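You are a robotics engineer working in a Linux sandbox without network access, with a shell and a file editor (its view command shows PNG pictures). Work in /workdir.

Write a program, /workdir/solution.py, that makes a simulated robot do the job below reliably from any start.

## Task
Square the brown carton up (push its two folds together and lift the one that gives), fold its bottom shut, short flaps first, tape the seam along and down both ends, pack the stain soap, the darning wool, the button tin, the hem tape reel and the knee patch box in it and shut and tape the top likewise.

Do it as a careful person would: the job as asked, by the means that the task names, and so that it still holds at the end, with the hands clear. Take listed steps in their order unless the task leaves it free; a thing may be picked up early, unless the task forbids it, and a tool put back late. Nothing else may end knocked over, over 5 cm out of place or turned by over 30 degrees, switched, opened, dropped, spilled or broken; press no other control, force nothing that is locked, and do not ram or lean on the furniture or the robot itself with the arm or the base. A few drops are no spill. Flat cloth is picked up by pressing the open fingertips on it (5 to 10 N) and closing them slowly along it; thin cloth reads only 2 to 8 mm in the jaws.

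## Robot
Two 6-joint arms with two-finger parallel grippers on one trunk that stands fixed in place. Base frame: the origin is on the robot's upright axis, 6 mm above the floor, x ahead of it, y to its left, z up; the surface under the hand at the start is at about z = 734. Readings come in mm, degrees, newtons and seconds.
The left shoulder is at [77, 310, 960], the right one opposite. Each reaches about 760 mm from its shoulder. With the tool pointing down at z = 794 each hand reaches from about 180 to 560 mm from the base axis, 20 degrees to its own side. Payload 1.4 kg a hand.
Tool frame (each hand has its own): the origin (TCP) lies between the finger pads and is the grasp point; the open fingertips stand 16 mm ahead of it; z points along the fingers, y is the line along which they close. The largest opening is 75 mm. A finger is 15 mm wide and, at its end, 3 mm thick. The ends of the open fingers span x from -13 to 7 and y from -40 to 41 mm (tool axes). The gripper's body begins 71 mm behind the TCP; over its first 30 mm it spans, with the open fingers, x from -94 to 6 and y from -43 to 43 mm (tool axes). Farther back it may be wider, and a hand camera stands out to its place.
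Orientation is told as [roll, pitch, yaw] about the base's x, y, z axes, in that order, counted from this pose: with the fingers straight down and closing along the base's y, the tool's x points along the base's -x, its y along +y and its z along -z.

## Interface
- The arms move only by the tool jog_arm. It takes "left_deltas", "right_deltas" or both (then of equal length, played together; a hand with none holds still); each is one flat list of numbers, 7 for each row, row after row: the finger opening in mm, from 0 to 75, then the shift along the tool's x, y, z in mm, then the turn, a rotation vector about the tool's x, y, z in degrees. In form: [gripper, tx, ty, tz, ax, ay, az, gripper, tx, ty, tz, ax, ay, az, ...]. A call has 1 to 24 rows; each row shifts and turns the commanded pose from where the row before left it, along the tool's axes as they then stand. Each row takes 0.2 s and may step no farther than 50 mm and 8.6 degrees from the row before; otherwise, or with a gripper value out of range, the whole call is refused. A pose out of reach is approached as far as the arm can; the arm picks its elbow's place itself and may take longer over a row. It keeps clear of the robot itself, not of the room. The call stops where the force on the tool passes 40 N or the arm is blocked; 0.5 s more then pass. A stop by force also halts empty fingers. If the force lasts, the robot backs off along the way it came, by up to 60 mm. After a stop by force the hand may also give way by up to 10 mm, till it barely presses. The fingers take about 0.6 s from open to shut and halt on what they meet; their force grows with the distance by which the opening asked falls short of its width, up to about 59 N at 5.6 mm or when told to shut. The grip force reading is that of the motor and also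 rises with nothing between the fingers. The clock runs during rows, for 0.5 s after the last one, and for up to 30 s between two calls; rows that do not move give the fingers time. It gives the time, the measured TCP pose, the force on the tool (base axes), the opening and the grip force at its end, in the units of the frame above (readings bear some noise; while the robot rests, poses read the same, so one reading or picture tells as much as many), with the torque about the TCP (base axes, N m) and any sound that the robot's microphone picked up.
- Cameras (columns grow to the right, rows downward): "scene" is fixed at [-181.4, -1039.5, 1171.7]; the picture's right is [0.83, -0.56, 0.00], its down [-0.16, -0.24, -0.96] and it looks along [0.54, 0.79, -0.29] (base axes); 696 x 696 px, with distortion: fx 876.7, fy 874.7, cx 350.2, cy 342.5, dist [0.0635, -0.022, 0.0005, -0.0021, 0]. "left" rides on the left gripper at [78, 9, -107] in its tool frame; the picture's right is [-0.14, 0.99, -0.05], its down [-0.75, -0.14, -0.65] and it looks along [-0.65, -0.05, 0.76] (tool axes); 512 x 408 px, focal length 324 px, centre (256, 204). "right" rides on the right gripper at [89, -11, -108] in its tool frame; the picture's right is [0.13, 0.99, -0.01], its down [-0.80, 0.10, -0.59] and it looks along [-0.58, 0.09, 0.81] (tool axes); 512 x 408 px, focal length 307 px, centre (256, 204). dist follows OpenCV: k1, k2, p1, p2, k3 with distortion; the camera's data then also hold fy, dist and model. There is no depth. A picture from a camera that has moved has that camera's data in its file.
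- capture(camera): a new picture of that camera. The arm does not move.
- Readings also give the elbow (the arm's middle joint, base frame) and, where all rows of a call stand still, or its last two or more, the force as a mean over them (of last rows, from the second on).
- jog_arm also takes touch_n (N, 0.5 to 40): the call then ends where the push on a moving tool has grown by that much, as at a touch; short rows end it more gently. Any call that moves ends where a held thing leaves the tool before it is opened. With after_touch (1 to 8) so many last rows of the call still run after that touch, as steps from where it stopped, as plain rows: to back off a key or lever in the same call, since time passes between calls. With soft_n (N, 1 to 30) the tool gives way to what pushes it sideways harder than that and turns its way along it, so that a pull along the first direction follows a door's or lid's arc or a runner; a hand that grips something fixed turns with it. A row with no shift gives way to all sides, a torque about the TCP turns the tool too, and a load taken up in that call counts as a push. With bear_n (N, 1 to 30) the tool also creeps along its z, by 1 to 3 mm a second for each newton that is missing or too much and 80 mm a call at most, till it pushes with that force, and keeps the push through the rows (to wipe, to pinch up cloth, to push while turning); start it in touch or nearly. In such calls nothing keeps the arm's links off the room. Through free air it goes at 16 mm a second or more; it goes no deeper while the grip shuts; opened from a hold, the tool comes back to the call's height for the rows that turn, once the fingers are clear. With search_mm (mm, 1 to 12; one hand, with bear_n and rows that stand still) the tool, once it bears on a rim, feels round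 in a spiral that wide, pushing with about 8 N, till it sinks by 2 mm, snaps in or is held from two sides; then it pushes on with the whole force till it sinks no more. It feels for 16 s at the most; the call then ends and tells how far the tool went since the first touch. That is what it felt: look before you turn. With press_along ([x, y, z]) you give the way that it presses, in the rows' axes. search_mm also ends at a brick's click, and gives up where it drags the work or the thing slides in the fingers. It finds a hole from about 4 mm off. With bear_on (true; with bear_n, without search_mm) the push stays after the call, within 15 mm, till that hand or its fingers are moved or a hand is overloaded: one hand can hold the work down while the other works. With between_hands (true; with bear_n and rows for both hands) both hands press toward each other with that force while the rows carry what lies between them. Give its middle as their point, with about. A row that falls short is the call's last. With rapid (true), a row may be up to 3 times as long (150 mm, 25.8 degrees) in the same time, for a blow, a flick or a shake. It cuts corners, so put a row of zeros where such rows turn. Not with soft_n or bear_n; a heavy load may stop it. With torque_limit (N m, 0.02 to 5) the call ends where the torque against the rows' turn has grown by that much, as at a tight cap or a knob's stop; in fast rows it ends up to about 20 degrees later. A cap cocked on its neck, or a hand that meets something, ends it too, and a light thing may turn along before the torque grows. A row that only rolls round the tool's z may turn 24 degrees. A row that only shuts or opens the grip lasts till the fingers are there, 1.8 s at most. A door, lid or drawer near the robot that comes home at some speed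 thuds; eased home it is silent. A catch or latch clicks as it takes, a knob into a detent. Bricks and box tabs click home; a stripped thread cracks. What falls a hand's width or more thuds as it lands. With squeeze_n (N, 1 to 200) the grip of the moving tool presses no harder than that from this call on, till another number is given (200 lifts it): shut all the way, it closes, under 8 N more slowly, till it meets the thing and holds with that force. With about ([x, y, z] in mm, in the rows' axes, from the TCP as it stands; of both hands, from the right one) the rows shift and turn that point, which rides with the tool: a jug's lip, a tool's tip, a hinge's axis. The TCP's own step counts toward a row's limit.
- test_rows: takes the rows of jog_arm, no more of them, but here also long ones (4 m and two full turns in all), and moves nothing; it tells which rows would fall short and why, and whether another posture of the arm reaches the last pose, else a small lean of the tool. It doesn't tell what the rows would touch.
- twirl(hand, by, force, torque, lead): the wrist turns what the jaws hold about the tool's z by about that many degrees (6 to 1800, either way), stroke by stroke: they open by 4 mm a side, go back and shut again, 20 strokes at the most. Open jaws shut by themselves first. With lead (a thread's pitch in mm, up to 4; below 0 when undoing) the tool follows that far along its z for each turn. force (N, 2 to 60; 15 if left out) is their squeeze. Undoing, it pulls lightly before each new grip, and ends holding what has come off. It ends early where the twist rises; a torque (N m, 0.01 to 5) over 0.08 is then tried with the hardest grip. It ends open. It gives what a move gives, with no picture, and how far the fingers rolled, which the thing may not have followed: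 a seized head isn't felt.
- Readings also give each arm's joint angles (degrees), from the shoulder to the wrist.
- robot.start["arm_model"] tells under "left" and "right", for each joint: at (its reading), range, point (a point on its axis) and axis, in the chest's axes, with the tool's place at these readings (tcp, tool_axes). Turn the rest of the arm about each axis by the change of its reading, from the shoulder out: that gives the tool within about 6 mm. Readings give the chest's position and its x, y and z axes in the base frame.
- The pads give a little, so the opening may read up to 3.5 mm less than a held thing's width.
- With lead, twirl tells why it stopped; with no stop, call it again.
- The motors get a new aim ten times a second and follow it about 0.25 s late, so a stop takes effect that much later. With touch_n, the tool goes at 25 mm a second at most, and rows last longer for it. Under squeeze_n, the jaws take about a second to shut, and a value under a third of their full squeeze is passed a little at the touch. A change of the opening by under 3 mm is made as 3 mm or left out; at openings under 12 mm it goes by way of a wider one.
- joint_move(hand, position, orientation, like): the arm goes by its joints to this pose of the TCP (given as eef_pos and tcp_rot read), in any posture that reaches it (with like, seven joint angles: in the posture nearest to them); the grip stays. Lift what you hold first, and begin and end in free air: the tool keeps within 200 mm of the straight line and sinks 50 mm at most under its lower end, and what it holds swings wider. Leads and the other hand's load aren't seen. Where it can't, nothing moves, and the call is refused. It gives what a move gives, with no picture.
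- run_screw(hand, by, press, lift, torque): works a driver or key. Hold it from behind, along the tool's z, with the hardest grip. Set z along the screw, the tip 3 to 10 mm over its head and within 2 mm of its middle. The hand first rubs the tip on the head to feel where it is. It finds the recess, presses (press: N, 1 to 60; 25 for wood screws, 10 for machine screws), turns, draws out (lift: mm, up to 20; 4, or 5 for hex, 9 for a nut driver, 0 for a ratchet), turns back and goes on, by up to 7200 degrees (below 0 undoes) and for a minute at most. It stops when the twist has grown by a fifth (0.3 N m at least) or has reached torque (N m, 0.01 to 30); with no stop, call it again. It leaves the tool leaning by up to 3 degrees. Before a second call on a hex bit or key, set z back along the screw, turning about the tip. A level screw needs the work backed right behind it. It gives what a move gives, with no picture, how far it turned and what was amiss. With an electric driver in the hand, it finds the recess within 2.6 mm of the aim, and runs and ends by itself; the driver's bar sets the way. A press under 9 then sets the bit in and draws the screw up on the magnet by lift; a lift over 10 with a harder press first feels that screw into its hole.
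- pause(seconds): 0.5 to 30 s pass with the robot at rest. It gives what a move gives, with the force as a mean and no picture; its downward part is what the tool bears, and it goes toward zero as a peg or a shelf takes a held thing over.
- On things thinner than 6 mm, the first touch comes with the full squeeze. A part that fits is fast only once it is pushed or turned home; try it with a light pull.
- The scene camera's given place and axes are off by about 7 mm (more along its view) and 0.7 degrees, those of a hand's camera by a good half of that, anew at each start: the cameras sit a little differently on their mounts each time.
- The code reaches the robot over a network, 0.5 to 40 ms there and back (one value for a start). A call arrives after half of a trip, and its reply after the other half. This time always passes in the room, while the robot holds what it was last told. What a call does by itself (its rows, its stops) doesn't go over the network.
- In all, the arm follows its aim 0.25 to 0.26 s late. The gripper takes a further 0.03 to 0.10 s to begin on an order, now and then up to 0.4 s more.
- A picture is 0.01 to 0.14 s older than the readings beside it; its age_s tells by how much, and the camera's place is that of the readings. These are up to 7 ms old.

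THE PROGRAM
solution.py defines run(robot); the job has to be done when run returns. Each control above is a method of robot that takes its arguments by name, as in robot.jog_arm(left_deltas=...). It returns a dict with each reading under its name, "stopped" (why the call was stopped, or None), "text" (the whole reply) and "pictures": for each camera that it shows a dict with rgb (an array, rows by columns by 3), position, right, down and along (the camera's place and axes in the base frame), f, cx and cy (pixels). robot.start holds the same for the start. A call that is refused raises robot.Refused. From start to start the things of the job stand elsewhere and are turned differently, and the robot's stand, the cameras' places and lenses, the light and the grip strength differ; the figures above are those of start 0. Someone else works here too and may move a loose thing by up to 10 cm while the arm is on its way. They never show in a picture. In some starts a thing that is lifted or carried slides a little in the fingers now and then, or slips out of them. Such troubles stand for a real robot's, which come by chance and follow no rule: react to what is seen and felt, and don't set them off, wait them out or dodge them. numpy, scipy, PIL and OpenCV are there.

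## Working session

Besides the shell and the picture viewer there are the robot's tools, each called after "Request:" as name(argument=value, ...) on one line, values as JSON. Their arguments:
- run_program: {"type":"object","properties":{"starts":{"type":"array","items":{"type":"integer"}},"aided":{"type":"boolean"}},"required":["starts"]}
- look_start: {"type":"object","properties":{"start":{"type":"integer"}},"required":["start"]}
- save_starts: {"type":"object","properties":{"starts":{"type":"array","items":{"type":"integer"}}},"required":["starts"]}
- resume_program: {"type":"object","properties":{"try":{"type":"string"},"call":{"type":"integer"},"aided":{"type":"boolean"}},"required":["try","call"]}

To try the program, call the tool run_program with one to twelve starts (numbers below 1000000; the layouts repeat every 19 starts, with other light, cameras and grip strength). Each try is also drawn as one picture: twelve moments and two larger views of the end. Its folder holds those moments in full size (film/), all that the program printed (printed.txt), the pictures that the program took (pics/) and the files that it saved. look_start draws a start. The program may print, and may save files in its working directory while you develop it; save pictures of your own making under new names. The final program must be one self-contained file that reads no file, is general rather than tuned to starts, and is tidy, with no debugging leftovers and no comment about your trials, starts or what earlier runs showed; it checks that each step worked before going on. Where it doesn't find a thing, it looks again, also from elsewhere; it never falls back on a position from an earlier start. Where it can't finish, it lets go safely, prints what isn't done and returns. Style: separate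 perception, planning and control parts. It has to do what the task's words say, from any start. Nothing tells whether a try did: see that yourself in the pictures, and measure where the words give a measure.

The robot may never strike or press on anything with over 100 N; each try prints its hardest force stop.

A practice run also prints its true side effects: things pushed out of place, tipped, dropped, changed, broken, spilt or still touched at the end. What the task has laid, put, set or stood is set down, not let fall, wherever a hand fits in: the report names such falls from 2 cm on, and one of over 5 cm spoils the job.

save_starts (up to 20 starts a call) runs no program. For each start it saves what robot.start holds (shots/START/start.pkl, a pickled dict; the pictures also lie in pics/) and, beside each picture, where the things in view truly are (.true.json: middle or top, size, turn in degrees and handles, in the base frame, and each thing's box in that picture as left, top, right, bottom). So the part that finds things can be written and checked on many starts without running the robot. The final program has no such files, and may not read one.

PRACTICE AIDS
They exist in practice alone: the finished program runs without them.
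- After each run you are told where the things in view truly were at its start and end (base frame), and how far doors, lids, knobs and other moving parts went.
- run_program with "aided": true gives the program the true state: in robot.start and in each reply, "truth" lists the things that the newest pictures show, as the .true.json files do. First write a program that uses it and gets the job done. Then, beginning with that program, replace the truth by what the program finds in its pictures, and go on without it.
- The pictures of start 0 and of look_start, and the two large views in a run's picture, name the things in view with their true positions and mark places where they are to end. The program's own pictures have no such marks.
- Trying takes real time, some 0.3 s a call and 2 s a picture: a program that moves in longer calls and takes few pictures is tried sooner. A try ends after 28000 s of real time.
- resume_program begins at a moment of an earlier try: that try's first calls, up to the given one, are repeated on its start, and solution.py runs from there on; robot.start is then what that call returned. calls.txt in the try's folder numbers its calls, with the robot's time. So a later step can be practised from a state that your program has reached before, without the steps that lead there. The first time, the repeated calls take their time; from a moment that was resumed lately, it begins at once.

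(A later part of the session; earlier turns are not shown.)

```bash
cd /workdir && cat src/70_control.py src/75_bench.py src/40_finding.py
```

```text
# ============================================================== control: arms

def told_pose(picture):
    return frame(picture['position'], picture['along'], picture['right'])


class Arm:
    """One soft arm: its calibration, where it is meant to be and what was last commanded."""

    def __init__(self, hand, reading):
        self.hand = hand
        SHOULDER[hand], ZERO[hand] = MOUNTED[hand], np.zeros(6)
        self.sag = np.zeros(6)          # lag of the joints that is left over in free air
        self.opening = 75.0
        self.push = np.zeros(3)         # force that the tool is to exert at its working point
        self.point = TIP
        self.held = None                # the thing that it carries, in the tool frame
        self.weight = 0.0
        self.pinching = False
        self.note(reading)
        self.restart(self.read_pose)
        self.told_mount = self.mount = inv(self.read_pose) @ told_pose(reading['pictures'][hand])

    def note(self, reading):
        side = 1 if self.hand == 'right' else -1
        q = reading[f'{self.hand}_joint angles']
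        self.read = vec(side * q[0], q[1], q[3] - 90, q[4], side * (90 - q[5]), side * q[6])
        roll, pitch, yaw = reading[f'{self.hand}_tcp_rot']
        self.read_pose = (shift(reading[f'{self.hand}_eef_pos']) @ turn('z', yaw) @ turn('y', pitch)
                          @ turn('x', roll) @ turn('y', 180))
        self.gap = reading[f'{self.hand}_opening']
        self.told = dict(position=place(self.read_pose).tolist(), orientation=[roll, pitch, yaw], like=list(q))

    @property
    def lag(self):
        return told_joints(self.hand, self.command) - self.read

    @property
    def joints(self):
        return true_joints(self.hand, self.read, self.lag)

    @property
    def pose(self):
        return forward(self.hand, self.joints)

    @property
    def force(self):
        """Force exerted at the working point, from the joints' lag."""
        poses = chain(self.hand, self.read)
        doubt = FRICTION + DRAG * np.abs(gravity(poses))
        per_newton = levers(poses, apply(poses[6], self.point)) / (STIFFNESS * doubt)[:, None]
        return np.linalg.lstsq(per_newton, (self.lag - self.slack - self.sag) / doubt, rcond=None)[0]

    @property
    def emptied(self):
        """Whether the fingers have shut where the held thing was."""
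        return self.held is not None and self.gap < self.held.width - 8

    @property
    def tip(self):
        return apply(self.pose, self.point)

    @property
    def miss(self):
        """What the working point lacks of its aim."""
        return apply(self.aim, self.point) - self.tip

    def spring(self, way):
        """The force that moves the working point this way against the arm's softness."""
        lever = levers(chain(self.hand, self.joints), self.tip)
        return np.linalg.solve(lever.T @ (lever * np.radians(1000) / STIFFNESS[:, None]), way)

    def balls(self, opening):
        own = hand_balls(self.hand, opening)
        return own if self.held is None else np.r_[own, self.held.balls()]

    def correct(self, errors):
        q = inverse(self.hand, self.aim)
        SHOULDER[self.hand], ZERO[self.hand] = MOUNTED[self.hand] + shoulder_error(errors), errors[:6]
        self.aim, self.mount = forward(self.hand, q), remount(self.mount, errors)

    def learn_sag(self):
        if self.held is None and not self.push.any():
            self.sag = self.sag + .1 * np.clip(self.lag - self.slack - self.sag, -.5, .5)

    def row(self, aim, opening, push):
        """The row that brings the tool to aim, leading it by friction, load and the wanted push."""
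        q = inverse(self.hand, aim)
        poses = chain(self.hand, q)
        torque = levers(poses, apply(aim, self.point)) @ push
        if self.held is not None:
            torque += levers(poses, place(aim @ self.held.pose)) @ Z * self.weight
        friction = FRICTION + DRAG * np.abs(gravity(poses) - torque)
        self.slack = np.clip(self.slack + 3 * (q - inverse(self.hand, self.aim)), -friction, friction)
        lead = self.slack + self.sag + torque / STIFFNESS
        motors = 2 * q - true_joints(self.hand, q, lead) + lead
        command = told_tool(self.hand, np.clip(motors, LOWEST + .5, HIGHEST - .5))
        step = inv(self.command) @ command
        step = between(np.eye(4), step, 1 / max(1, norm(place(step)) / 49, norm(rotvec_of(step)) / 8.4))
        self.aim, self.opening, self.push, self.command = aim, opening, push, self.command @ step
        return [float(x) for x in (opening, *place(step), *rotvec_of(step))]

    def restart_aim(self):
        """Take the place where the tool is for its aim."""
        self.aim, self.push = self.pose, at_most(self.force, 10)

    def restart(self, command):
        self.command, self.slack, self.push = command, np.zeros(6), np.zeros(3)
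        self.aim = self.pose


Move = namedtuple('Move', 'poses opening push', defaults=(None, None, None))


class Motion:
    """Plays tool paths on the robot."""

    def __init__(self, robot):
        self.robot = robot
        self.arms = {hand: Arm(hand, robot.start) for hand in HANDS}
        self.heard = ''
        for hand in HANDS:
            self.restart(hand)

    def restart(self, hand):
        """Rows count from a command that cannot be read, so set it to the pose in which the arm stands."""
        arm = self.arms[hand]
        command = arm.read_pose
        with suppress(self.robot.Refused):
            self.note(self.robot.joint_move(hand=hand, **arm.told))
        arm.restart(command)

    def note(self, reply):
        self.heard += reply['text'].partition('heard')[2]
        for arm in self.arms.values():
            arm.note(reply)

    def wait(self, seconds):
        self.note(self.robot.pause(seconds=seconds))

    def play(self, moves, pace=10, rows=1, rest=0, **options):
        """Lead each hand through its Move's poses, pace mm a row, in at least so many rows a stretch."""
        tracks = {}
        stretches = max(1 if m.poses is None else len(np.reshape(m.poses, (-1, 4, 4))) for m in moves.values())
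        for hand, move in moves.items():
            arm = self.arms[hand]
            now = (arm.aim, arm.opening, arm.push)
            tracks[hand] = [np.concatenate([[old], np.broadcast_to(old if new is None else new, (stretches, *np.shape(old)))])
                            for old, new in zip(now, move)]
        steps = []
        for k in range(stretches):
            changes = [inv(poses[k]) @ poses[k + 1] for poses, _, _ in tracks.values()]
            count = int(np.ceil(max(rows, *(max(norm(place(c)) / pace, norm(rotvec_of(c)) / min(pace / 3, 5.5))
                                            for c in changes))))
            for s in np.arange(1, count + 1) / count:
                steps.append({hand: (between(poses[k], poses[k + 1], s), (1 - s) * gaps[k] + s * gaps[k + 1],
                                     (1 - s) * pushes[k] + s * pushes[k + 1])
                              for hand, (poses, gaps, pushes) in tracks.items()})
        for hand in moves:
            if joint_room(inverse(hand, np.array([step[hand][0] for step in steps]))).min() < -2:
                raise Trouble(f'the {hand} arm cannot reach')
        steps += steps[-1:] * rest
        for first in range(0, len(steps), 24):
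            reply = self.robot.jog_arm(**options, **{
                f'{hand}_deltas': [x for step in steps[first:first + 24] for x in self.arms[hand].row(*step[hand])]
                for hand in moves})
            self.note(reply)
            if reply['stopped'] or 'out of reach' in reply['text']:
                for hand in moves:
                    self.restart(hand)
                raise Trouble(f"a move was cut short ({reply['stopped'] or 'out of reach'})")
            if any(arm.emptied for arm in self.arms.values()):
                raise Trouble('a thing slipped out of the fingers')

    def other_arm(self, hand):
        other = self.arms[OTHER[hand]]
        return arm_balls(other.hand, other.joints, other.balls(other.gap))

    def view(self, hand):
        arm = self.arms[hand]
        picture = self.robot.capture(camera=hand)['pictures'][hand]
        q = true_joints(hand, told_joints(hand, told_pose(picture) @ inv(arm.told_mount)), arm.lag)
        return View(hand, np.uint8(picture['rgb']), picture['f'], vec(picture['cx'], picture['cy']) - .5,
                    q, arm.mount, arm.gap, forward(hand, q) @ arm.mount)

    def travel(self, space, goal, opening=None):
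        """Go through free air to a tool pose."""
        hand = space.hand
        pace = 20 if self.arms[hand].held else 32
        corners = free_path(space, inverse(hand, self.arms[hand].aim), inverse(hand, goal))
        way = []
        for a, b in zip(corners, corners[1:]):
            fine = forward(hand, np.linspace(a, b, 11))
            changes = inv(fine[:-1]) @ fine[1:]
            count = int(10.5 * max(norm(place(changes)).max(), 6 * norm(rotvec_of(changes)).max()) / pace) + 4
            speed = np.minimum(np.minimum(np.arange(count), np.arange(count)[::-1]) + 1, 4)
            way += [a + s * (b - a) for s in np.cumsum(speed) / speed.sum()]
        self.play({hand: Move(forward(hand, np.array(way)), opening)}, pace=40, rest=1)
        self.arms[hand].learn_sag()
# ============================================================== control: getting about and looking

VANTAGES = ({'left': (115, 40, 500), 'right': (-135, 48, 420)}, {'left': (140, 55, 420), 'right': (-175, 55, 420)},
            {'left': (90, 35, 420), 'right': (-100, 45, 420)})


class Moved(Trouble):
    """A thing is no longer where a move was planned for."""


class Bench(Motion):
    """Moves the arms round what is known of the scene, and looks to keep that knowledge fresh."""

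    def __init__(self, robot):
        super().__init__(robot)
        self.left, self.right = self.arms.values()
        self.scene = None
        self.at_work = ()

    def space(self, hand, opening=None):
        arm = self.arms[hand]
        if self.scene is None:
            return replace(unseen_space(hand), other=self.other_arm(hand))
        blocks = self.scene.blocks(arm.held and arm.held.name) + self.scene.carton.blocks()
        return Space(hand, arm.balls(arm.gap if opening is None else opening), self.scene.floor, blocks,
                     self.other_arm(hand))

    def make_room(self, hand, poses, margin):
        """Park the other arm if it is idle and in the way of these poses."""
        other = self.arms[OTHER[hand]]
        space, q = replace(self.space(hand), floor=0, blocks=[]), inverse(hand, poses)
        in_the_way = np.any(space.clearance(q) < np.minimum(replace(space, other=None).clearance(q), margin))
        if in_the_way and other.hand not in self.at_work and not other.push.any():
            self.park(other.hand)

    def move(self, hand, poses=None, opening=None, push=None, **timing):
        if poses is not None:
            self.make_room(hand, poses, 18)
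        self.play({hand: Move(poses, opening, push)}, **timing)

    def go(self, hand, goal, opening=None):
        self.make_room(hand, goal, 25)
        self.travel(self.space(hand, opening), goal, opening)

    def park(self, hand):
        self.travel(self.space(hand), forward(hand, PARKED[hand]))

    def back_off(self):
        """Stop pushing, let go of the carton and draw the hands out of whatever they are in."""
        self.at_work = HANDS
        for hand, arm in self.arms.items():
            arm.point = TIP
            if arm.emptied:
                self.scene.things[arm.held.name] = self.scene.resting(arm.held.moved(arm.pose @ arm.held.pose))
                arm.held, arm.weight = None, 0
            if norm(arm.miss) > 12:
                arm.restart_aim()
            with suppress(Trouble):
                if arm.pinching or arm.push.any():
                    self.move(hand, opening=30 if arm.pinching else None, push=0 * Z, rows=4)
                arm.pinching = False
                if self.space(hand).clearance(arm.joints) < 10:
                    direction = Z if arm.held else unit(.3 * Z - axis(arm.aim, 'z'))
                    self.move(hand, way_out(self.space(hand), arm.aim, direction, (20, 20, 20))[1:], pace=14)
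        self.at_work = ()

    def survey(self):
        """Look at the table from many postures, to calibrate the arms and to find everything."""
        views = []
        for seed in range(3):
            for hand, arm in self.arms.items():
                self.park(OTHER[hand])
                for pose in survey_postures(self.space(hand), arm.mount, arm.joints, 14, seed):
                    self.go(hand, pose, 75)
                    views.append(self.view(hand))
            errors = calibrate(views)
            self.scene = errors and find_scene([view.corrected(errors[view.hand]) for view in views])
            if self.scene:
                for hand, arm in self.arms.items():
                    arm.correct(errors[hand])
                return
        raise Trouble('the things of the job were not found')

    def look(self, hand, target, azimuth, elevation, distance):
        """A picture of the target; a hand that is well placed for it stays where it is."""
        arm = self.arms[hand]
        space = replace(self.space(hand, 75), other=None)
        pose = plan_look(space, arm.mount, target, azimuth, elevation, distance, arm.aim)
        if pose is not arm.aim:
            self.go(hand, pose, None if arm.held else 75)
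        return self.view(hand)

    def watch(self):
        """Come clear of the carton and find it anew with both cameras."""
        guesses = self.scene.doubts or [self.scene.carton]
        target, views = place(guesses[0].pose), []
        self.back_off()
        for vantage in VANTAGES:
            views += [self.look(hand, target, *vantage[hand]) for hand in HANDS]
            found = find_carton(views, self.scene, guesses)
            if found:
                self.scene.carton, self.scene.doubts = found, []
                return
        raise Trouble('the carton was not found')

    def approach(self, expected, **goals):
        """Bring hands to poses and openings beside the carton, and see that it is still there."""
        for hand, (pose, opening) in goals.items():
            self.go(hand, pose, opening)
            self.at_work += (hand,)
        if not still_there([self.view(hand) for hand in HANDS], self.scene, self.scene.carton):
            raise Moved('the carton has moved')
        self.scene.doubts = [expected, self.scene.carton]

    def pinch(self, hand):
        self.arms[hand].pinching = True
        self.move(hand, opening=0, rows=4, rest=2, squeeze_n=200)
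        if not 1 < self.arms[hand].gap < 12:
            raise Trouble('the fingers missed the flap')

    def unpinch(self, hand, opening):
        self.move(hand, opening=opening, rows=2, rest=1)
        self.arms[hand].pinching = False

    def attempt(self, act, *details):
        """Try a move on the carton and look at what came of it."""
        for _ in range(4):
            moved = False
            try:
                act(self, *details)
            except Trouble as trouble:
                print(f'Setback: {trouble}.')
                moved = isinstance(trouble, Moved)
            self.watch()
            if not moved:
                break

    def until(self, done, act, *details, tries=3):
        """Repeat a move till the carton is seen to be as wanted."""
        for _ in range(tries):
            if not done(self.scene.carton):
                self.attempt(act, *details)
        if not done(self.scene.carton):
            raise Trouble(f"could not {act.__name__.replace('_', ' ')}")
# ============================================================== perception: finding things

def palette_of(views, carton):
    """Each camera's white and its tint of the table, as told by the flat carton's colour."""
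    palette = {}
    on_card = apply(carton.left_fold, list(product(range(30, 350, 20), range(-100, 101, 20), [10])))
    beside = apply(carton.left_fold, list(product(range(30, 400, 10), (-160, -145, 145, 160), [0])))
    for hand in HANDS:
        card, table = (np.nanmedian([view.colours(spots) for view in views if view.hand == hand], (0, 1))
                       for spots in (on_card, beside))
        white = card * (1.13, 1.36, 1.83)
        palette[hand] = Light(white, tint_of(table / white))
    return palette


def find_flat(views, body, heights, reach, turns):
    """Find a flat body by its edges: roughly as seen from overhead at some heights, then exactly in the views."""
    match, top, found = Match(views, body), corners_of(body.blocks())[:, 2].max(), []
    for height in heights:
        overhead = Match([Overhead(views, height)], body)
        for peak in overhead.sweep(body.moved(shift(0, 0, height - top) @ body.pose), reach, 10, turns, 3):
            found.append(overhead.refine(partial(nudged, peak), (10, 10, .1, .1, .1, 5), (3, 2, 2)))
    body = match.refine(partial(nudged, match.best(found, 3)), (20, 20, 10, .5, .5, 8))
    return body if match.confirms(body) else None


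def best_views(views, middle, count):
    """The views that show the most of the table about a point."""
    spots = middle + list(product(range(-140, 141, 35), range(-100, 101, 25), [0]))
    return sorted(views, key=lambda view: -np.isfinite(view.colours(spots)).sum()
                  * unit(place(view.pose) - middle)[2])[:count]


def find_scene(views):
    """The flat carton, the tray to its left with the goods on it, and the gun to its right; None if one is missing."""
    flat = Carton(np.eye(4)).lying(shift(470, 25, 0) @ turn('z', -90), 2)
    carton = find_flat(views, flat, TABLE_AT_MOST - vec(12, 21, 30), (150, 250), np.arange(-44, 45, 4))
    if not carton:
        return None
    floor, fold = carton.pose[2, 3] - flat.pose[2, 3], carton.left_fold[1, 3]
    tray = find_flat(views, Thing(TRAY, shift(460, fold + 160, 0)), [floor + 6], 130, np.arange(-90, 90, 4))
    if not tray:
        return None
    scene = Scene(floor, carton, {TRAY: tray}, palette_of(views, carton))
    for guess in [Thing(GUN, shift(460, fold - 520, 0))] + [Thing(name, tray.pose) for name in GOODS]:
        guess = scene.resting(guess)
        scene.things[guess.name] = find_thing(best_views(views, place(guess.pose), 5), scene, guess, 160)
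        if not scene.things[guess.name]:
            return None
    return scene


def set_down(carton, floor):
    """The carton on the table, on the side that is nearest to facing it."""
    sides = [axis(carton.pose, 'z'), axis(carton.wall(0), 'y'), axis(carton.wall(1), 'y')]
    up = max((side * np.sign(side[2]) for side in sides), key=lambda side: side[2])
    carton = nudged(carton, np.r_[0 * Z, np.degrees(np.cross(up, Z))])
    return carton.moved(shift(0, 0, floor - corners_of(carton.blocks())[:, 2].min()) @ carton.pose)


def sheared(carton, corner):
    return carton.lying(carton.left_fold, corner) if carton.pose[2, 1] > .9 else replace(carton, corner=corner)


def shows_tape(view, light, carton):
    """Whether the seam is of a deeper orange than the flaps beside it, nearly all the way."""
    on, off = (tint_of(view.colours(apply(carton.lid, vec(np.arange(-100, 101, 10)[:, None], np.r_[ys, -ys], 0)))
                       / light.white).mean(1) @ (1, .3) for ys in (np.arange(6, 13), np.arange(45, 59, 2)))
    return carton.pose[2, 2] > .9 and (on > off + 12).sum() > 4 + 3 * (on <= off + 12).sum()


def fit_carton(match, guess):
    """Search the carton's place, the angle of its walls and of each flap by turns, then refine them together."""
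    def scan(build, values, blur):
        return build(values[match.score(build(values), blur).argmax()])

    def reshaped(carton, blur):
        if carton.pose[2, 1] > .9:
            return scan(partial(sheared, carton), np.arange(2., 105, 2), blur)
        for k in LONG + SHORT if free_flaps else ():
            angles = np.arange(-12., 96 if k in LONG else 115, 3)
            scores = match.score(carton.folded([k], angles), blur) - 2 * np.minimum(np.abs(angles - guess.upper[k]), 25)
            carton = carton.folded([k], angles[scores.argmax()])
        return carton

    def refined(carton, blurs):
        def build(x):
            return replace(nudged(sheared(carton, carton.corner + x[..., 6]), x), upper=tuple((carton.upper + x[..., 7:]).T))
        return match.refine(build, [20, 20, 2, .4, .4, 8, 5] + [4 if free_flaps else .5] * 4, blurs)

    free_flaps = guess.pose[2, 2] > .9 and not guess.shut
    peaks = match.sweep(guess, 130, 16, np.arange(-32, 33, 8), 6, 2)
    carton = match.best([refined(reshaped(peak, 4), (7, 6, 5, 4, 3, 3)) for peak in [guess] + peaks])
    return refined(reshaped(carton, 2), (3, 2, 2, 1.5, 1.5))


def find_carton(views, scene, guesses):
    match = Match(views, guesses[0], scene.palette, scene.screens())
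    fits = [fit_carton(match, set_down(guess, scene.floor)) for guess in guesses]
    taped = [fit for fit in fits if fit.shut and any(shows_tape(view, scene.palette[view.hand], fit) for view in views)]
    carton = match.best(list(filter(match.confirms, taped)) or fits)
    return carton if match.confirms(carton) else None


def find_thing(views, scene, guess, reach=125):
    match, guess = Match(views, guess, scene.palette, scene.screens(guess.name)), scene.resting(guess)
    if guess.name == GUN:
        peaks = match.sweep(guess, reach, 10, np.arange(-48, 49, 6), 4)
    else:
        peaks = match.sweep(guess, reach, 8, [0] if guess.round else np.arange(-90, 90, 12), 4)
    thing = match.best([match.refine(partial(nudged, scene.resting(peak)), (10, 10, 1.5, .4, .4, 8))
                        for peak in [guess] + peaks])
    return thing if match.confirms(thing) else None


def find_held(views, guess):
    """Between the fingers, a thing can only slide and turn in the plane of the pads."""
    def slid(x):
        return guess.moved(guess.pose @ shift(guess.handle + x[..., :3]) @ turn('y', x[..., 3]) @ shift(-guess.handle))

    match, spread = Match(views, guess), vec(6, 1.5, 5, 5)
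    first = best_of(lambda x: match.score(slid(x), 3) - 8 * ((x / spread)**2).sum(1), spread, rounds=4, count=200)[0]
    found = match.refine(lambda x: slid(first + x), spread / 2, (4, 3, 3, 2, 2))
    return found if match.confirms(found) else None


def still_there(views, scene, body, carried=()):
    """Whether the pictures do not speak against the body's being where it is believed to be."""
    match = Match(views, body, scene.palette, [*scene.screens(body.name), *carried])
    found = match.refine(partial(nudged, body), (6, 6, 2, .5, .5, 3), (9, 8, 7, 6, 5, 4, 3, 3))
    hit, length = np.ravel(match.tally(found, 3))[:2]
    away = norm(corners_of(found.blocks()) - corners_of(body.blocks())).mean()
    return away < 9 and hit > .6 * length - 50
```

```bash
cd /workdir && cat src/55_plans.py
```

```text
# ============================================================== planning: looking

PARKED = {'left': vec(5, -20, 10, 70, 0, 0), 'right': vec(-25, -20, 10, 70, 0, 0)}
TABLE_AT_MOST = 770
PAST_FINGERS = 10       # how far from the middle of a picture its open part lies
WHOLE_FINGERS, BUT_TIPS, BUT_PADS = 20, 0, -30


def room(scene, hand, opening, keep=WHOLE_FINGERS, without=None):
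    """Space of a hand at work, without the carton; keep tells how much of the fingers must stay clear."""
    balls = hand_balls(hand, opening)
    return Space(hand, balls[balls[:, 2] < keep], scene.floor, scene.blocks(without))


def settle(score, spread, start, what, at_least=-6, **search):
    x, best = best_of(score, spread, np.array(start, float), **search)
    if best < at_least:
        raise Trouble(f'no posture was found to {what}')
    return x


def pointing(azimuth, pitch, roll=0):
    return turn('z', azimuth) @ turn('y', 90 + pitch) @ turn('z', roll)


def unseen_space(hand):
    """What is safe before anything has been seen: well above the table and near the robot."""
    return Space(hand, hand_balls(hand, 75), TABLE_AT_MOST + 80, [Block(shift(900, 0, 900), vec(260, 900, 500))])


def survey_postures(space, mount, start, count, seed):
    """Postures as unlike as can be from which the camera sees the table, in a short order."""
    hand = space.hand
    q = np.random.default_rng(seed).uniform((-55, -35, -50, -30, -60, -100), (55, 50, 45, 82, 60, 100), (12000, 6))
    camera = forward(hand, q) @ mount
    sight = axis(camera @ turn('x', PAST_FINGERS), 'z')
    distance = (place(camera)[:, 2] - TABLE_AT_MOST) / np.maximum(-sight[:, 2], .01)
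    seen = place(camera) + distance[:, None] * sight
    fit = ((distance < 480) & (sight[:, 2] < -.5) & (np.abs(seen[:, 0] - 530) < 140) & (place(camera)[:, 0] > 150)
           & (np.abs(seen[:, 1] - (0 if hand == 'left' else -230)) < (220 if hand == 'left' else 340)))
    q = q[fit]
    q = q[space.clearance(q) > 40]
    chosen = [q[0]]
    while len(chosen) < count:
        chosen.append(q[norm((q[:, None] - chosen) / q.std(0)).min(1).argmax()])
    ordered = [start]
    while chosen:
        ordered.append(chosen.pop(np.abs(chosen - ordered[-1]).sum(1).argmin()))
    return forward(hand, np.array(ordered[1:]))


def plan_look(space, mount, target, azimuth, elevation, distance, present):
    """Tool pose whose camera sees the target past the fingers from about that direction; the present one if it will do."""
    def tool(x):
        sight = shift(target) @ pointing(180 + x[..., 0], x[..., 1], x[..., 2]) @ shift(0, 0, -x[..., 3])
        return sight @ turn('x', -PAST_FINGERS) @ inv(mount)

    def score(x):
        off = (x[:, [0, 1, 3]] - (azimuth, elevation, distance)) / (12 / cos(elevation), 8, distance / 12)
        return space.ease(tool(x), 20) - (off**2).sum(1) - np.abs(inverse(space.hand, tool(x))[:, 5]) / 30

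    starts = [(azimuth, elevation, roll, distance) for roll in range(0, 360, 45)]
    best = tool(settle(score, (20, 10, 25, 30), starts, 'look', -25, rounds=6))
    facing = unit(apply(inv(present @ mount @ turn('x', PAST_FINGERS)), target))[2] > cos(8)
    return present if facing and norm(place(present @ mount) - place(best @ mount)) < distance / 5 else best


def way_out(space, pose, direction, steps):
    """Poses, one after another, that draw the fingertips away in a direction, turning the hand as needed."""
    way = [pose]
    for step in steps:
        def moved(x, tip=apply(way[-1], TIP), step=step):
            return shift(tip + step * direction + x[..., :3]) @ spin(x[..., 3:]) @ shift(-tip) @ way[-1]

        def score(x):
            cost = .15 * norm(x[:, :3]) + .2 * norm(x[:, 3:]) + np.abs(x[:, :3] @ direction)
            return space.ease(moved(x), 10) - cost

        way.append(moved(best_of(score, vec(1, 1, 1, .5, .5, .5) * step / 5, rounds=6, count=80)[0]))
    return np.array(way)


# ============================================================== planning: the carton

FORK, WIDE_FORK = 45, 70
LEDGE_CORNER = vec(5, -3, 16)
OUTER_TIP, INNER_TIP = TIP - Y * WIDE_FORK / 2, TIP + Y * (FORK / 2 + 1.5)
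DOWN = frame(0 * Z, -Z, -Y)


def plan_ledge(scene):
    """The left fingertips beside the strip of the lower long flap that the upper layer leaves bare."""
    space = room(scene, 'left', 0, BUT_PADS).besides(scene.carton.blocks())

    def tool(x, y, z):
        return scene.carton.left_fold @ shift(124, y, z) @ pointing(*x.T) @ shift(-LEDGE_CORNER)

    def score(x):
        ease = space.least(tool(x, -140, 0), tool(x, -128, 4), enough=5)
        return ease - np.abs(x - (14, 42, 90)) @ (.08, .15, .3) - over(8, x[:, 0])

    x = settle(score, (10, 6, 5), (14, 42, 90), 'hold the flat carton down')
    return lambda y, z: tool(x, y, z)


def plan_lift(scene):
    """The right hand's outer finger as a ramp under the right fold, near the held flap."""
    space = room(scene, 'right', WIDE_FORK, BUT_PADS)

    def tool(x, corner, out=0, up=0):
        at = shift(LENGTH + (WIDTH - 3) * cos(corner) + out, -100, 1.5 + (WIDTH - 3) * sin(corner) + up)
        return scene.carton.left_fold @ at @ turn('y', x[..., 0]) @ DOWN @ turn('y', x[..., 1]) @ shift(-OUTER_TIP)

    def score(x):
        return space.least(tool(x[:, None], vec(0, 20, 50), 16, 6), enough=8) - np.abs(x - (35, 0)) @ (.3, .2)

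    x = settle(score, (10, 10), (35, 0), 'lift the fold')
    return lambda *where: tool(x, *where)


def plan_squaring(scene):
    """Both hands on the folds, as functions of the corner's angle; the carton slides into the open meanwhile."""
    carton, start = scene.carton, scene.carton.left_fold
    nearby = corners_of([block for name in (TRAY, *GOODS) for block in scene.things[name].blocks()])
    for slide in range(50, 131, 20):
        goal = shift(490, min(start[1, 3] - slide, -40), start[2, 3]) @ turn('z', -86)
        if block_distance(nearby, carton.lying(goal, 135).blocks()).min() > 40:
            break

    def fold(corner):
        return between(start, goal, np.interp(corner, (max(35, carton.corner + 6), max(90, carton.corner + 25)), (0, 1)))

    def left(x, corner, out=0, up=0):
        lean = np.maximum(x[..., 0], np.interp(corner, (45, 100), (12, 50)))
        at = fold(corner) @ shift(-3 - out, 0, 1 + up)
        return at @ turn('y', -lean) @ DOWN @ turn('y', x[..., 1]) @ shift(-TIP)

    def right(x, corner, out=0, up=0):
        behind = (FORK + 1.5) / cos(20) - np.interp(corner, (0, 100, 135), (0, 3, 12))
        at = fold(corner) @ shift(LENGTH + WIDTH * cos(corner) + out - behind, 0, 2 * BOARD + WIDTH * sin(corner) + up)
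        return at @ turn('y', 20) @ DOWN @ turn('y', x[..., 1]) @ shift(-INNER_TIP)

    def choose(hand, tool, opening, last):
        space = room(scene, hand, opening, BUT_PADS)
        corners = np.linspace(carton.corner, last, 6)
        x = settle(lambda x: space.least(tool(x[:, None], corners), tool(x, corners[0], 15))
                   - np.abs(x - (12, 0)) @ (.2, .1), (10, 20), (12, 0), 'push the folds together', rounds=5)
        return lambda *where: tool(x, *where)

    return choose('left', left, 0, 108), choose('right', right, FORK, 138), fold, carton.lying(goal, 82)


def plan_standing(scene):
    """Way in, and way of the right hand that stands the carton up by its upper long flap, over the far edge."""
    carton = scene.carton
    stood = scene.standing(carton, *scene.sideways)
    edge = shift(apply(inv(carton.pose) @ carton.flap(3, lower=True), (0, 0, FLAP)))
    raised = np.arange(0, 91, 6.)
    course = between(level(carton.pose @ edge), level(stood.pose @ edge), np.interp(raised, (0, 60), (0, 1)))
    lift = shift(0, 0, np.interp(raised, (0, 10, 55, 63), (0, 14, 14, -2)))
    rolling = carton.moved(lift @ course @ turn('x', 90 - raised) @ inv(edge))
    space = room(scene, 'right', 20)

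    def pinch(x, roll):
        return shift(x[..., 2], 0, 42) @ turn('y', 180 + x[..., 3]) @ turn('z', roll) @ shift(-TIP)

    def way(x, roll):
        bend = x[..., 0] + (x[..., 1] - x[..., 0]) * np.interp(raised, (0, 60, 90), (0, .42, 1))
        return rolling.flap(1, bend) @ pinch(x, roll)

    def score(x):
        cost = np.abs(x[:, :4] - (-15, 0, -10, 0)) @ (.15, .6, .2, .1)
        return space.least(way(x[:, None], 180 * (x[:, 4:] > 0))[:, ::3], enough=8) - cost + 8

    x = settle(score, (8, 5, 5, 10, 1), (-28, 8, -10, 0, 0), 'stand the carton up')
    poses = way(x, 180 * (x[4] > 0))
    astride = shift(apply(carton.flap(1), (x[2], 0, 58)) - place(poses[0])) @ poses[0]
    lying = room(scene, 'right', 60).besides(carton.blocks())
    return way_out(lying, astride, axis(carton.pose, 'z'), (25, 25))[::-1], poses, stood


PINCHED_TO, PRESSED_TO, TUCKED_TO = 57, 125, 149


def fold_gap(angle):
    return np.interp(angle, (PINCHED_TO, PINCHED_TO + 1, PINCHED_TO + 20), (3, 15, 40))


def plan_fold(scene, k):
    """The right hand on a short flap, by the flap's angle: it pinches first, then presses with one finger."""
    carton = scene.carton
    pinched, pressed = np.linspace(carton.upper[k], PINCHED_TO, 3), np.linspace(PINCHED_TO + 8, PRESSED_TO, 5)
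    shut, apart = (room(scene, 'right', opening, BUT_TIPS).besides(carton.blocks([k])) for opening in (4, 40))
    flap = replace(room(scene, 'right', 40, BUT_PADS), blocks=[carton.flap_block(k, pressed)])
    usual = np.r_[0, 0, -PINCHED_TO * axis(carton.flap(k), 'x'), 0]

    def tool(x, angle, out=0, turned_as=None):
        turned_as = angle if turned_as is None else turned_as + 0 * angle
        side = np.where(x[..., 5] > 0, 1, -1)
        axes = carton.flap(k, np.minimum(turned_as, PINCHED_TO)) @ turn('y', 180 + x[..., 1])
        axes = axes @ turn('z', 90 - 90 * side)
        axes = spin(x[..., 2:5] * np.interp(turned_as, (PINCHED_TO, 110), (0, 1))[..., None]) @ axes
        at = place(carton.flap(k, angle) @ shift(x[..., 0], 1.5, 58 + out))
        return shift(at - place(axes)) @ axes @ shift(-TIP) @ shift(0, -side * fold_gap(turned_as) / 2, 0)

    def score(x):
        late = tool(x[:, None], pressed)
        ease = np.min([shut.least(tool(x[:, None], pinched)), apart.least(late, tool(x, pinched[0], 30)),
                       2 * flap.least(late)], 0)
        return ease - np.abs(x[:, :2]) @ (.02, .03) - over(np.abs(x[:, 0]), 45) - .02 * norm((x - usual)[:, 2:5])

    x = settle(score, (25, 25, 15, 15, 25, 1), usual, 'fold a short flap', rounds=9)
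    return lambda *where, **more: tool(x, *where, **more)


def tuck_gap(angle):
    return np.interp(angle, (100, 135, TUCKED_TO), (75, 60, 34))


def plan_tuck(scene, k):
    """The right hand astride a short flap and its wall, one fingertip on the flap, by the flap's angle."""
    carton = scene.carton
    space = room(scene, 'right', 68, BUT_TIPS)
    space = space.besides([part(j) for j in LONG for part in (carton.flap_block, carton.wall_block)])

    def tool(x, angle, off=0):
        axes = carton.flap(k, 90 + TUCKED_TO / 2 + x[..., 2])
        at = place(carton.flap(k, angle) @ shift(x[..., 0], BOARD / 2, 57)) + vec(0, 0, off)
        return (shift(at - place(axes)) @ axes @ shift(0, -tuck_gap(angle) / 2, 0)
                @ turn('y', x[..., 1]) @ turn('z', 180 * (x[..., 3] > 0)) @ shift(-TIP))

    def score(x):
        ease = space.least(tool(x[:, None], vec(80, 110, 135), vec(20, 0, 0)))
        return ease - np.abs(x[:, :2]).sum(1) * .02 - .03 * x[:, 2]**2

    x = settle(score, (20, 20, 5, 1), (0, 0, 0, 0), 'crease a short flap', rounds=6)
    return lambda *where: tool(x, *where)


def plan_slide(scene, x, y, yaw):
    """Way in, and way of the right hand that slides the standing carton by a long flap to a place and heading."""
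    carton, start = scene.carton, place(scene.carton.pose)
    least = wrap(yaw - heading(carton.pose), 180)
    s = np.linspace(0, 1, 9)

    def option(k, by):
        space = room(scene, 'right', 40, BUT_TIPS).besides(carton.blocks([k]))
        course = shift(start + s[:, None] * (vec(x, y, start[2]) - start)) @ turn('z', by * s) @ shift(-start)

        def pinch(p, out=0):
            at = carton.flap(k, carton.upper[k] + p[..., 2]) @ shift(p[..., 0], 0, 50 + out)
            return at @ turn('y', 180 + p[..., 1]) @ turn('z', 180 * (p[..., 3] > 0)) @ shift(-TIP)

        def score(p):
            on_the_way = joint_room(inverse('right', course[::2] @ pinch(p[:, None], 35 * s[::2]**4))).min(1) - 3
            cost = np.abs(p[:, :2]).sum(1) * .03 + .02 * p[:, 2]**2 + over(np.abs(p[:, 0]), 70) + abs(by) / 40
            return np.minimum(space.least(pinch(p), pinch(p, 35)), on_the_way) - cost

        p, best = best_of(score, (30, 25, 4, 1), rounds=5)
        return best, np.array([pinch(p, 35), pinch(p)]), course @ pinch(p), carton.moved(course[-1] @ carton.pose)

    turns = (least, least - 180 * np.sign(least)) if abs(least) > 60 else (least,)
    best, *plan = max((option(k, by) for k in LONG for by in turns), key=lambda found: found[0])
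    if best < -10:
        raise Trouble('no posture was found to slide the carton')
    return plan


def side_flaps(carton):
    """The long flap on each hand's side."""
    return dict(zip(HANDS, sorted(LONG, key=lambda k: -carton.wall(k)[1, 3])))


BROKEN_AT, BROKEN_REST = 52, 27


def plan_breaking(scene, k):
    """The right hand pinching a long flap, by the flap's angle."""
    carton = scene.carton
    shut, apart = (room(scene, 'right', opening, BUT_TIPS).besides(carton.blocks([k])) for opening in (4, 40))

    def tool(x, angle, out=0):
        at = carton.flap(k, angle) @ shift(x[..., 0], 0, 56 + out)
        return at @ turn('y', 180 + x[..., 1]) @ turn('z', 180 * (x[..., 2] > 0)) @ shift(-TIP)

    def score(x):
        bent = shut.least(tool(x[:, None], np.linspace(carton.upper[k], BROKEN_AT, 3)), enough=8)
        ease = np.minimum(bent, apart.least(tool(x[:, None], vec(carton.upper[k], BROKEN_REST), 40)))
        return ease - .02 * np.abs(x[:, :2]).sum(1) - over(np.abs(x[:, 0]), 65)

    x = settle(score, (20, 20, 1), np.outer((-1, 0, 1), (50, 65, 0)), 'bend a long flap')
    return lambda *where: tool(x, *where)


def plan_long_flap(scene, hand):
    """Shut fingertips on the outside of this hand's long flap, by the flap's angle."""
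    carton = scene.carton
    k, angles = side_flaps(carton)[hand], np.linspace(0, 90, 4)
    outward = axis(carton.wall(k), 'y')
    far_half = Block(frame(place(carton.pose) - 300 * outward, outward, Z), vec(900, 900, 300))
    space = room(scene, hand, 0, BUT_TIPS).besides([far_half, *carton.blocks([k])])
    flap = replace(space, blocks=[carton.flap_block(k, angles)])

    def tool(x, angle, off=0):
        at = shift(place(carton.flap(k, angle) @ shift(0, BOARD / 2 + 1 + off, 60)))
        return at @ spin(x[..., :3]) @ frame(0 * Z, -outward - Z, -Z) @ turn('z', x[..., 3]) @ shift(-TIP)

    def score(x):
        poses = tool(x[:, None], angles)
        return np.minimum(space.least(poses, tool(x, 0, 25), enough=15), 1.5 * flap.least(poses)) - .03 * norm(x[:, :3])

    x = settle(score, (20, 20, 20, 60), (0, 0, 0, 0), 'fold a long flap')
    return lambda *where: tool(x, *where)


def plan_turning_over(scene):
    """Course of an axle through the long walls and the centre of weight, and the hands at its ends."""
    carton, (x, y, yaw) = scene.carton, scene.upturned
    leftward = axis(carton.wall(side_flaps(carton)['left']), 'y')
    start = frame(apply(carton.pose, (0, 0, -14)), Z, np.cross(leftward, Z))
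    end = shift(x, y, scene.floor + 14 + (HEIGHT + BOARD) / 2) @ turn('z', yaw)
    by = 45 + wrap(135 - atan2(*axis(inv(start) @ carton.pose, 'z')[::2]))
    share = np.clip(np.arange(-3, 11) / 6, 0, 1)
    course = between(start, end, share)
    course[:, 2, 3] = np.interp(range(14), (0, 3, 9, 13), (start[2, 3], scene.floor + 195, scene.floor + 170, end[2, 3]))

    def grip(hand, side):
        space = room(scene, hand, 0, BUT_PADS)

        def tool(p, k, off=0):
            at = course[k] @ shift(0, side * (WIDTH / 2 + BOARD + 2 + off), 0)
            return at @ pointing(p[..., 0] - 90 * side, p[..., 1], p[..., 2] - side * by * share[k]) @ shift(-TIP)

        def score(p):
            ease = space.least(tool(p[:, None], [0, 3, 5, 6, 7, 9, 13]), tool(p[:, None], [0, 13], 25))
            return ease - .15 * norm(p[:, :2]) - over(norm(p[:, :2]), 35)

        p = settle(score, (15, 10, 30), [(0, 10, roll) for roll in range(0, 360, 60)], 'turn the carton over', rounds=6)
        return lambda *where: tool(p, *where)

    upturned = carton.moved(end @ turn('y', by) @ inv(start) @ carton.pose)
    return course, {'left': grip('left', 1), 'right': grip('right', -1)}, upturned


# ============================================================== planning: taping

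Pick = namedtuple('Pick', 'hand way grip opening')
GUN_GRIP, GUN_OPENING = shift(-50, HANDLE[1], -5) @ turn('y', 150), 55
OFF_END = LENGTH / 2 + BOARD + ROLLER_RADIUS

# The roller's course in the lid's frame: along, up, the gun's lean, the force on the carton and
# the direction in which tape is drawn, if it is. It goes round the corners in the air.
Roll = namedtuple('Roll', 'along up lean press draw', defaults=(None,))
READY = Roll(-142, -5, 24, 0)
UP_FAR_END = [Roll(-138, -38, 20, 0), Roll(-OFF_END, -38, 19, 1), Roll(-OFF_END, -38, 19, 5.5),
              Roll(-OFF_END, -29, 19, 5.5, 90), Roll(-OFF_END, -20, 20, 5.5, 90), Roll(-OFF_END, -10, 21, 5, 90)]
ONTO_LID = [Roll(-OFF_END, 5, 23, 0, 90), Roll(-120, 22, 26, 0, 80), Roll(-108, 24, 28, 0, 45),
            Roll(-103, 12, 30, 2, 0), Roll(-100, 12, 30, 8, 0), Roll(-85, 12, 32, 9, 0), Roll(-70, 12, 34, 9, 0),
            Roll(-70, 12, 34, 9)]
ALONG_SEAM = [Roll(along, 12, 40 + along / 12, 9, 0) for along in (-55, -30, 0, 30, 60, 85, 100)]
DOWN_NEAR_END = [Roll(106, 12, 50, 6, 0), Roll(120, 12, 50, 0, 0), Roll(134, 4, 50, 0, -30), Roll(135, -8, 50, 0, -60),
                 Roll(OFF_END, -12, 50, 2, -90), Roll(OFF_END, -15, 50, 5.5, -90), Roll(OFF_END, -30, 49, 5.5, -90),
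                 Roll(OFF_END, -42, 47, 5.5, -90)]
CUTTING = [Roll(OFF_END, up, lean, 5, -90) for up, lean in ((-46, 41), (-49, 34), (-52, 26), (-54, 18))]
AWAY = [Roll(145, 10, 42, 0), Roll(100, 60, 42, 0)]


def plan_gun_way(scene, tool):
    """The right hand's way up from the lying gun."""
    return way_out(room(scene, 'right', GUN_OPENING, BUT_PADS, GUN), tool, Z, (35, 45))


def plan_gun_pick(scene, gun):
    return Pick('right', plan_gun_way(scene, gun.pose @ GUN_GRIP), GUN_GRIP, GUN_OPENING)


def gun_at(lid, roll):
    return lid @ shift(roll.along, 0, roll.up) @ turn('y', roll.lean) @ frame(0 * Z, Y, -Z) @ shift(-ROLLER)


def taping_ease(scene, lids):
    """For each lid, the least ease of the right arm and the gun on their way over it."""
    balls = np.r_[hand_balls('right', 20), Thing(GUN, inv(GUN_GRIP)).balls()]
    extremes = READY, UP_FAR_END[0], ONTO_LID[1], ALONG_SEAM[-1], DOWN_NEAR_END[3], *DOWN_NEAR_END[-2:], CUTTING[-1]
    return Space('right', balls, scene.floor, [scene.backdrop]).least(*(gun_at(lids, r) @ GUN_GRIP for r in extremes))


def plan_taping_place(scene):
    """Place and heading of the carton at which the gun gets all along the seam."""
    tray = scene.things[TRAY].blocks()

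    def score(x):
        cartons = [scene.carton.moved(shift(x[:, 0], x[:, 1], scene.carton.pose[2, 3]) @ turn('z', x[:, 2] + astray))
                   for astray in (-2, 2)]
        foot = corners_of(cartons[0].blocks()[:4]) * (1 - Z) + scene.floor * Z
        ease = np.min([taping_ease(scene, carton.lid) for carton in cartons], 0)
        return ease - over(30, block_distance(foot, tray).min(1)) - over(np.abs(x[:, 1] + 165), 30) * .1

    return settle(score, (20, 20, 5), (475, scene.upturned[1], 175), 'tape the carton', -15)


def plan_straddle(scene, gun):
    """The left hand with a fingertip on each long flap, and its opening, by the flaps' angle."""
    carton = scene.carton
    angles = np.linspace(min(carton.upper[1], carton.upper[3]), 90, 3)
    space = room(scene, 'left', 40, BUT_PADS)
    space = space.besides(carton.blocks(range(4)) + [carton.flap_block(k, angles) for k in LONG] + gun.blocks())

    def tool(x, angle, up=0):
        height = 67 * cos(angle) + BOARD / 2 * (sin(angle) - 1) + up
        return carton.lid @ shift(0, 0, height) @ pointing(180 + x[..., 0], x[..., 1]) @ shift(-TIP)

    x = settle(lambda x: space.least(tool(x[:, None], angles), enough=15) - .15 * np.abs(x[:, 0]),
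               (10, 10), (-30, 35), 'hold the long flaps down', rounds=6)

    def opening(angle):
        return np.minimum((WIDTH + BOARD * (1 + cos(angle)) - 134 * sin(angle)) / cos(x[0]), 75)

    return lambda *where: tool(x, *where), opening


def beside_seam(lid):
    """The left fingertips on the lid, clear of the passing gun."""
    return lid @ shift(-40, -58, 0) @ pointing(125, 40) @ shift(-TIP)


# ============================================================== planning: the goods

# Places along the carton, across it and above its floor. What stands tall is in the middle,
# where the short flaps pass it as they are creased.
SLOTS = {'stain soap': (-44, 31, 0), 'darning wool': (0, -32, 0), 'button tin': (30, 31, 0),
         'hem tape reel': (-4, -33, 40), 'knee patch box': (0, 34, 28)}


def grip_on(thing, tilt):
    """The tool in a thing's frame, tilted about the line along which it closes."""
    return shift(0, 0, abs(thing.half[2] - 14)) @ turn('y', 180 + tilt) @ shift(2, 0, -9)


def grip_opening(thing, spare):
    return min(thing.width + spare, 75)


def resting(thing, lean, tip):
    """A thing's pose, counted from its place at rest, when it stands tilted on an edge."""
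    return shift(0, 0, thing.half[1] * np.abs(sin(lean)) + thing.half[0] * np.abs(sin(tip))) @ spin(vec(lean, tip, 0))


def plan_pick(scene, hand, thing, tilt=None):
    """How a hand takes a thing, with that tilt if one is given; None if it cannot."""
    space = room(scene, hand, grip_opening(thing, 18), without=thing.name).besides(scene.carton.blocks())
    space.floor -= 10
    space.blocks = [block for block in space.blocks if block.paint != 'wood']

    def grip(x):
        spun = x[..., 2] if thing.round else 180 * np.round(x[..., 2] / 180)
        return turn('z', spun), grip_on(thing, x[..., 0] if tilt is None else tilt + 0 * x[..., 0])

    def tool(x):
        spun, held = grip(x)
        return thing.pose @ spun @ turn('x', x[..., 1]) @ held

    def score(x):
        cost = np.abs(x[:, :2]) @ (.03, .25) + over(np.abs(x[:, :2]), (35, 15)).sum(1)
        return space.least(tool(x), shift(0, 0, 30) @ tool(x), enough=8) - cost

    x, best = best_of(score, (15, 6, 120))
    if best < -3:
        return None
    return Pick(hand, way_out(space, tool(x), Z, (35, 40)), grip(x)[1], grip_opening(thing, 18))


def stowing_tilt(thing):
    """The tilt of the grip at which the hand fits in the carton over a thing's place."""
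    return 3 - abs(SLOTS[thing.name][0]) / 2


def plan_stowing(scene, held):
    """The right hand's way from the held thing's place in the carton up into the open."""
    carton, (along, across, up) = scene.carton, SLOTS[held.name]
    slot = carton.pose @ shift(along, across, up + 6 - HEIGHT / 2 + held.half[2]) @ turn('z', 180 * (along < 0))
    shaft = [Block(block.pose @ shift(0, 60, 0), block.half + (0, 60, 0))
             for k in range(4) for block in (carton.wall_block(k), carton.flap_block(k))]
    space = replace(room(scene, 'right', held.width, BUT_TIPS), blocks=shaft)

    def tool(x):
        return slot @ resting(held, x[..., 0], x[..., 1]) @ inv(held.pose)

    def score(x):
        return space.least(tool(x), enough=10) - .1 * np.abs(x).sum(1) - over(np.abs(x), 10).sum(1)

    x = settle(score, (6, 3), (0, 0), f'put the {held.name} in the carton', rounds=5)
    return way_out(space, tool(x), Z, (25, 25, 30, 40, 40, 40))


def plan_handing_on(scene, thing, pick, tilt):
    """A free place, on the tray or the table, where the left hand can leave a thing for the right one."""
    tray = scene.things[TRAY]
    others = [block for block in scene.blocks(thing.name) if block.paint != 'wood'] + scene.carton.blocks()
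    left, right = (Space(hand, hand_balls(hand, grip_opening(thing, 18)), scene.floor - 10, others) for hand in HANDS)

    def spot(x):
        flat = shift(x[..., 0], x[..., 1], 0) @ turn('z', x[..., 2])
        outside = (np.abs(apply(inv(tray.pose) @ flat, CORNERS * thing.half)[..., :2]) - tray.half[:2]).max(-1)
        on_tray = outside.max(-1) < 0
        margin = np.where(on_tray, 8 - outside.max(-1), outside.min(-1))
        return shift(0, 0, scene.floor + on_tray * 2 * tray.half[2] + thing.half[2]) @ flat, margin

    def giving(x):
        return spot(x)[0] @ resting(thing, x[..., 3], x[..., 4]) @ pick.grip

    def score(x):
        there, margin = spot(x)
        taking = [right.least(there @ turn('z', spun) @ grip_on(thing, tilt), enough=10) for spun in (0, 180)]
        free = block_distance(apply(there, CORNERS * thing.half), others).min(1) - 8
        ease = np.min([left.least(giving(x)), np.max(taking, 0), margin, free], 0)
        return ease - over(350, x[:, 0]) - np.abs(x[:, 3:]).sum(1) * .3

    x = settle(score, (60, 90, 120, 4, 4), (390, -20, 0, 0, 0), f'hand the {thing.name} on', -2, count=300)
    return way_out(left, giving(x), Z, (35, 40))
```

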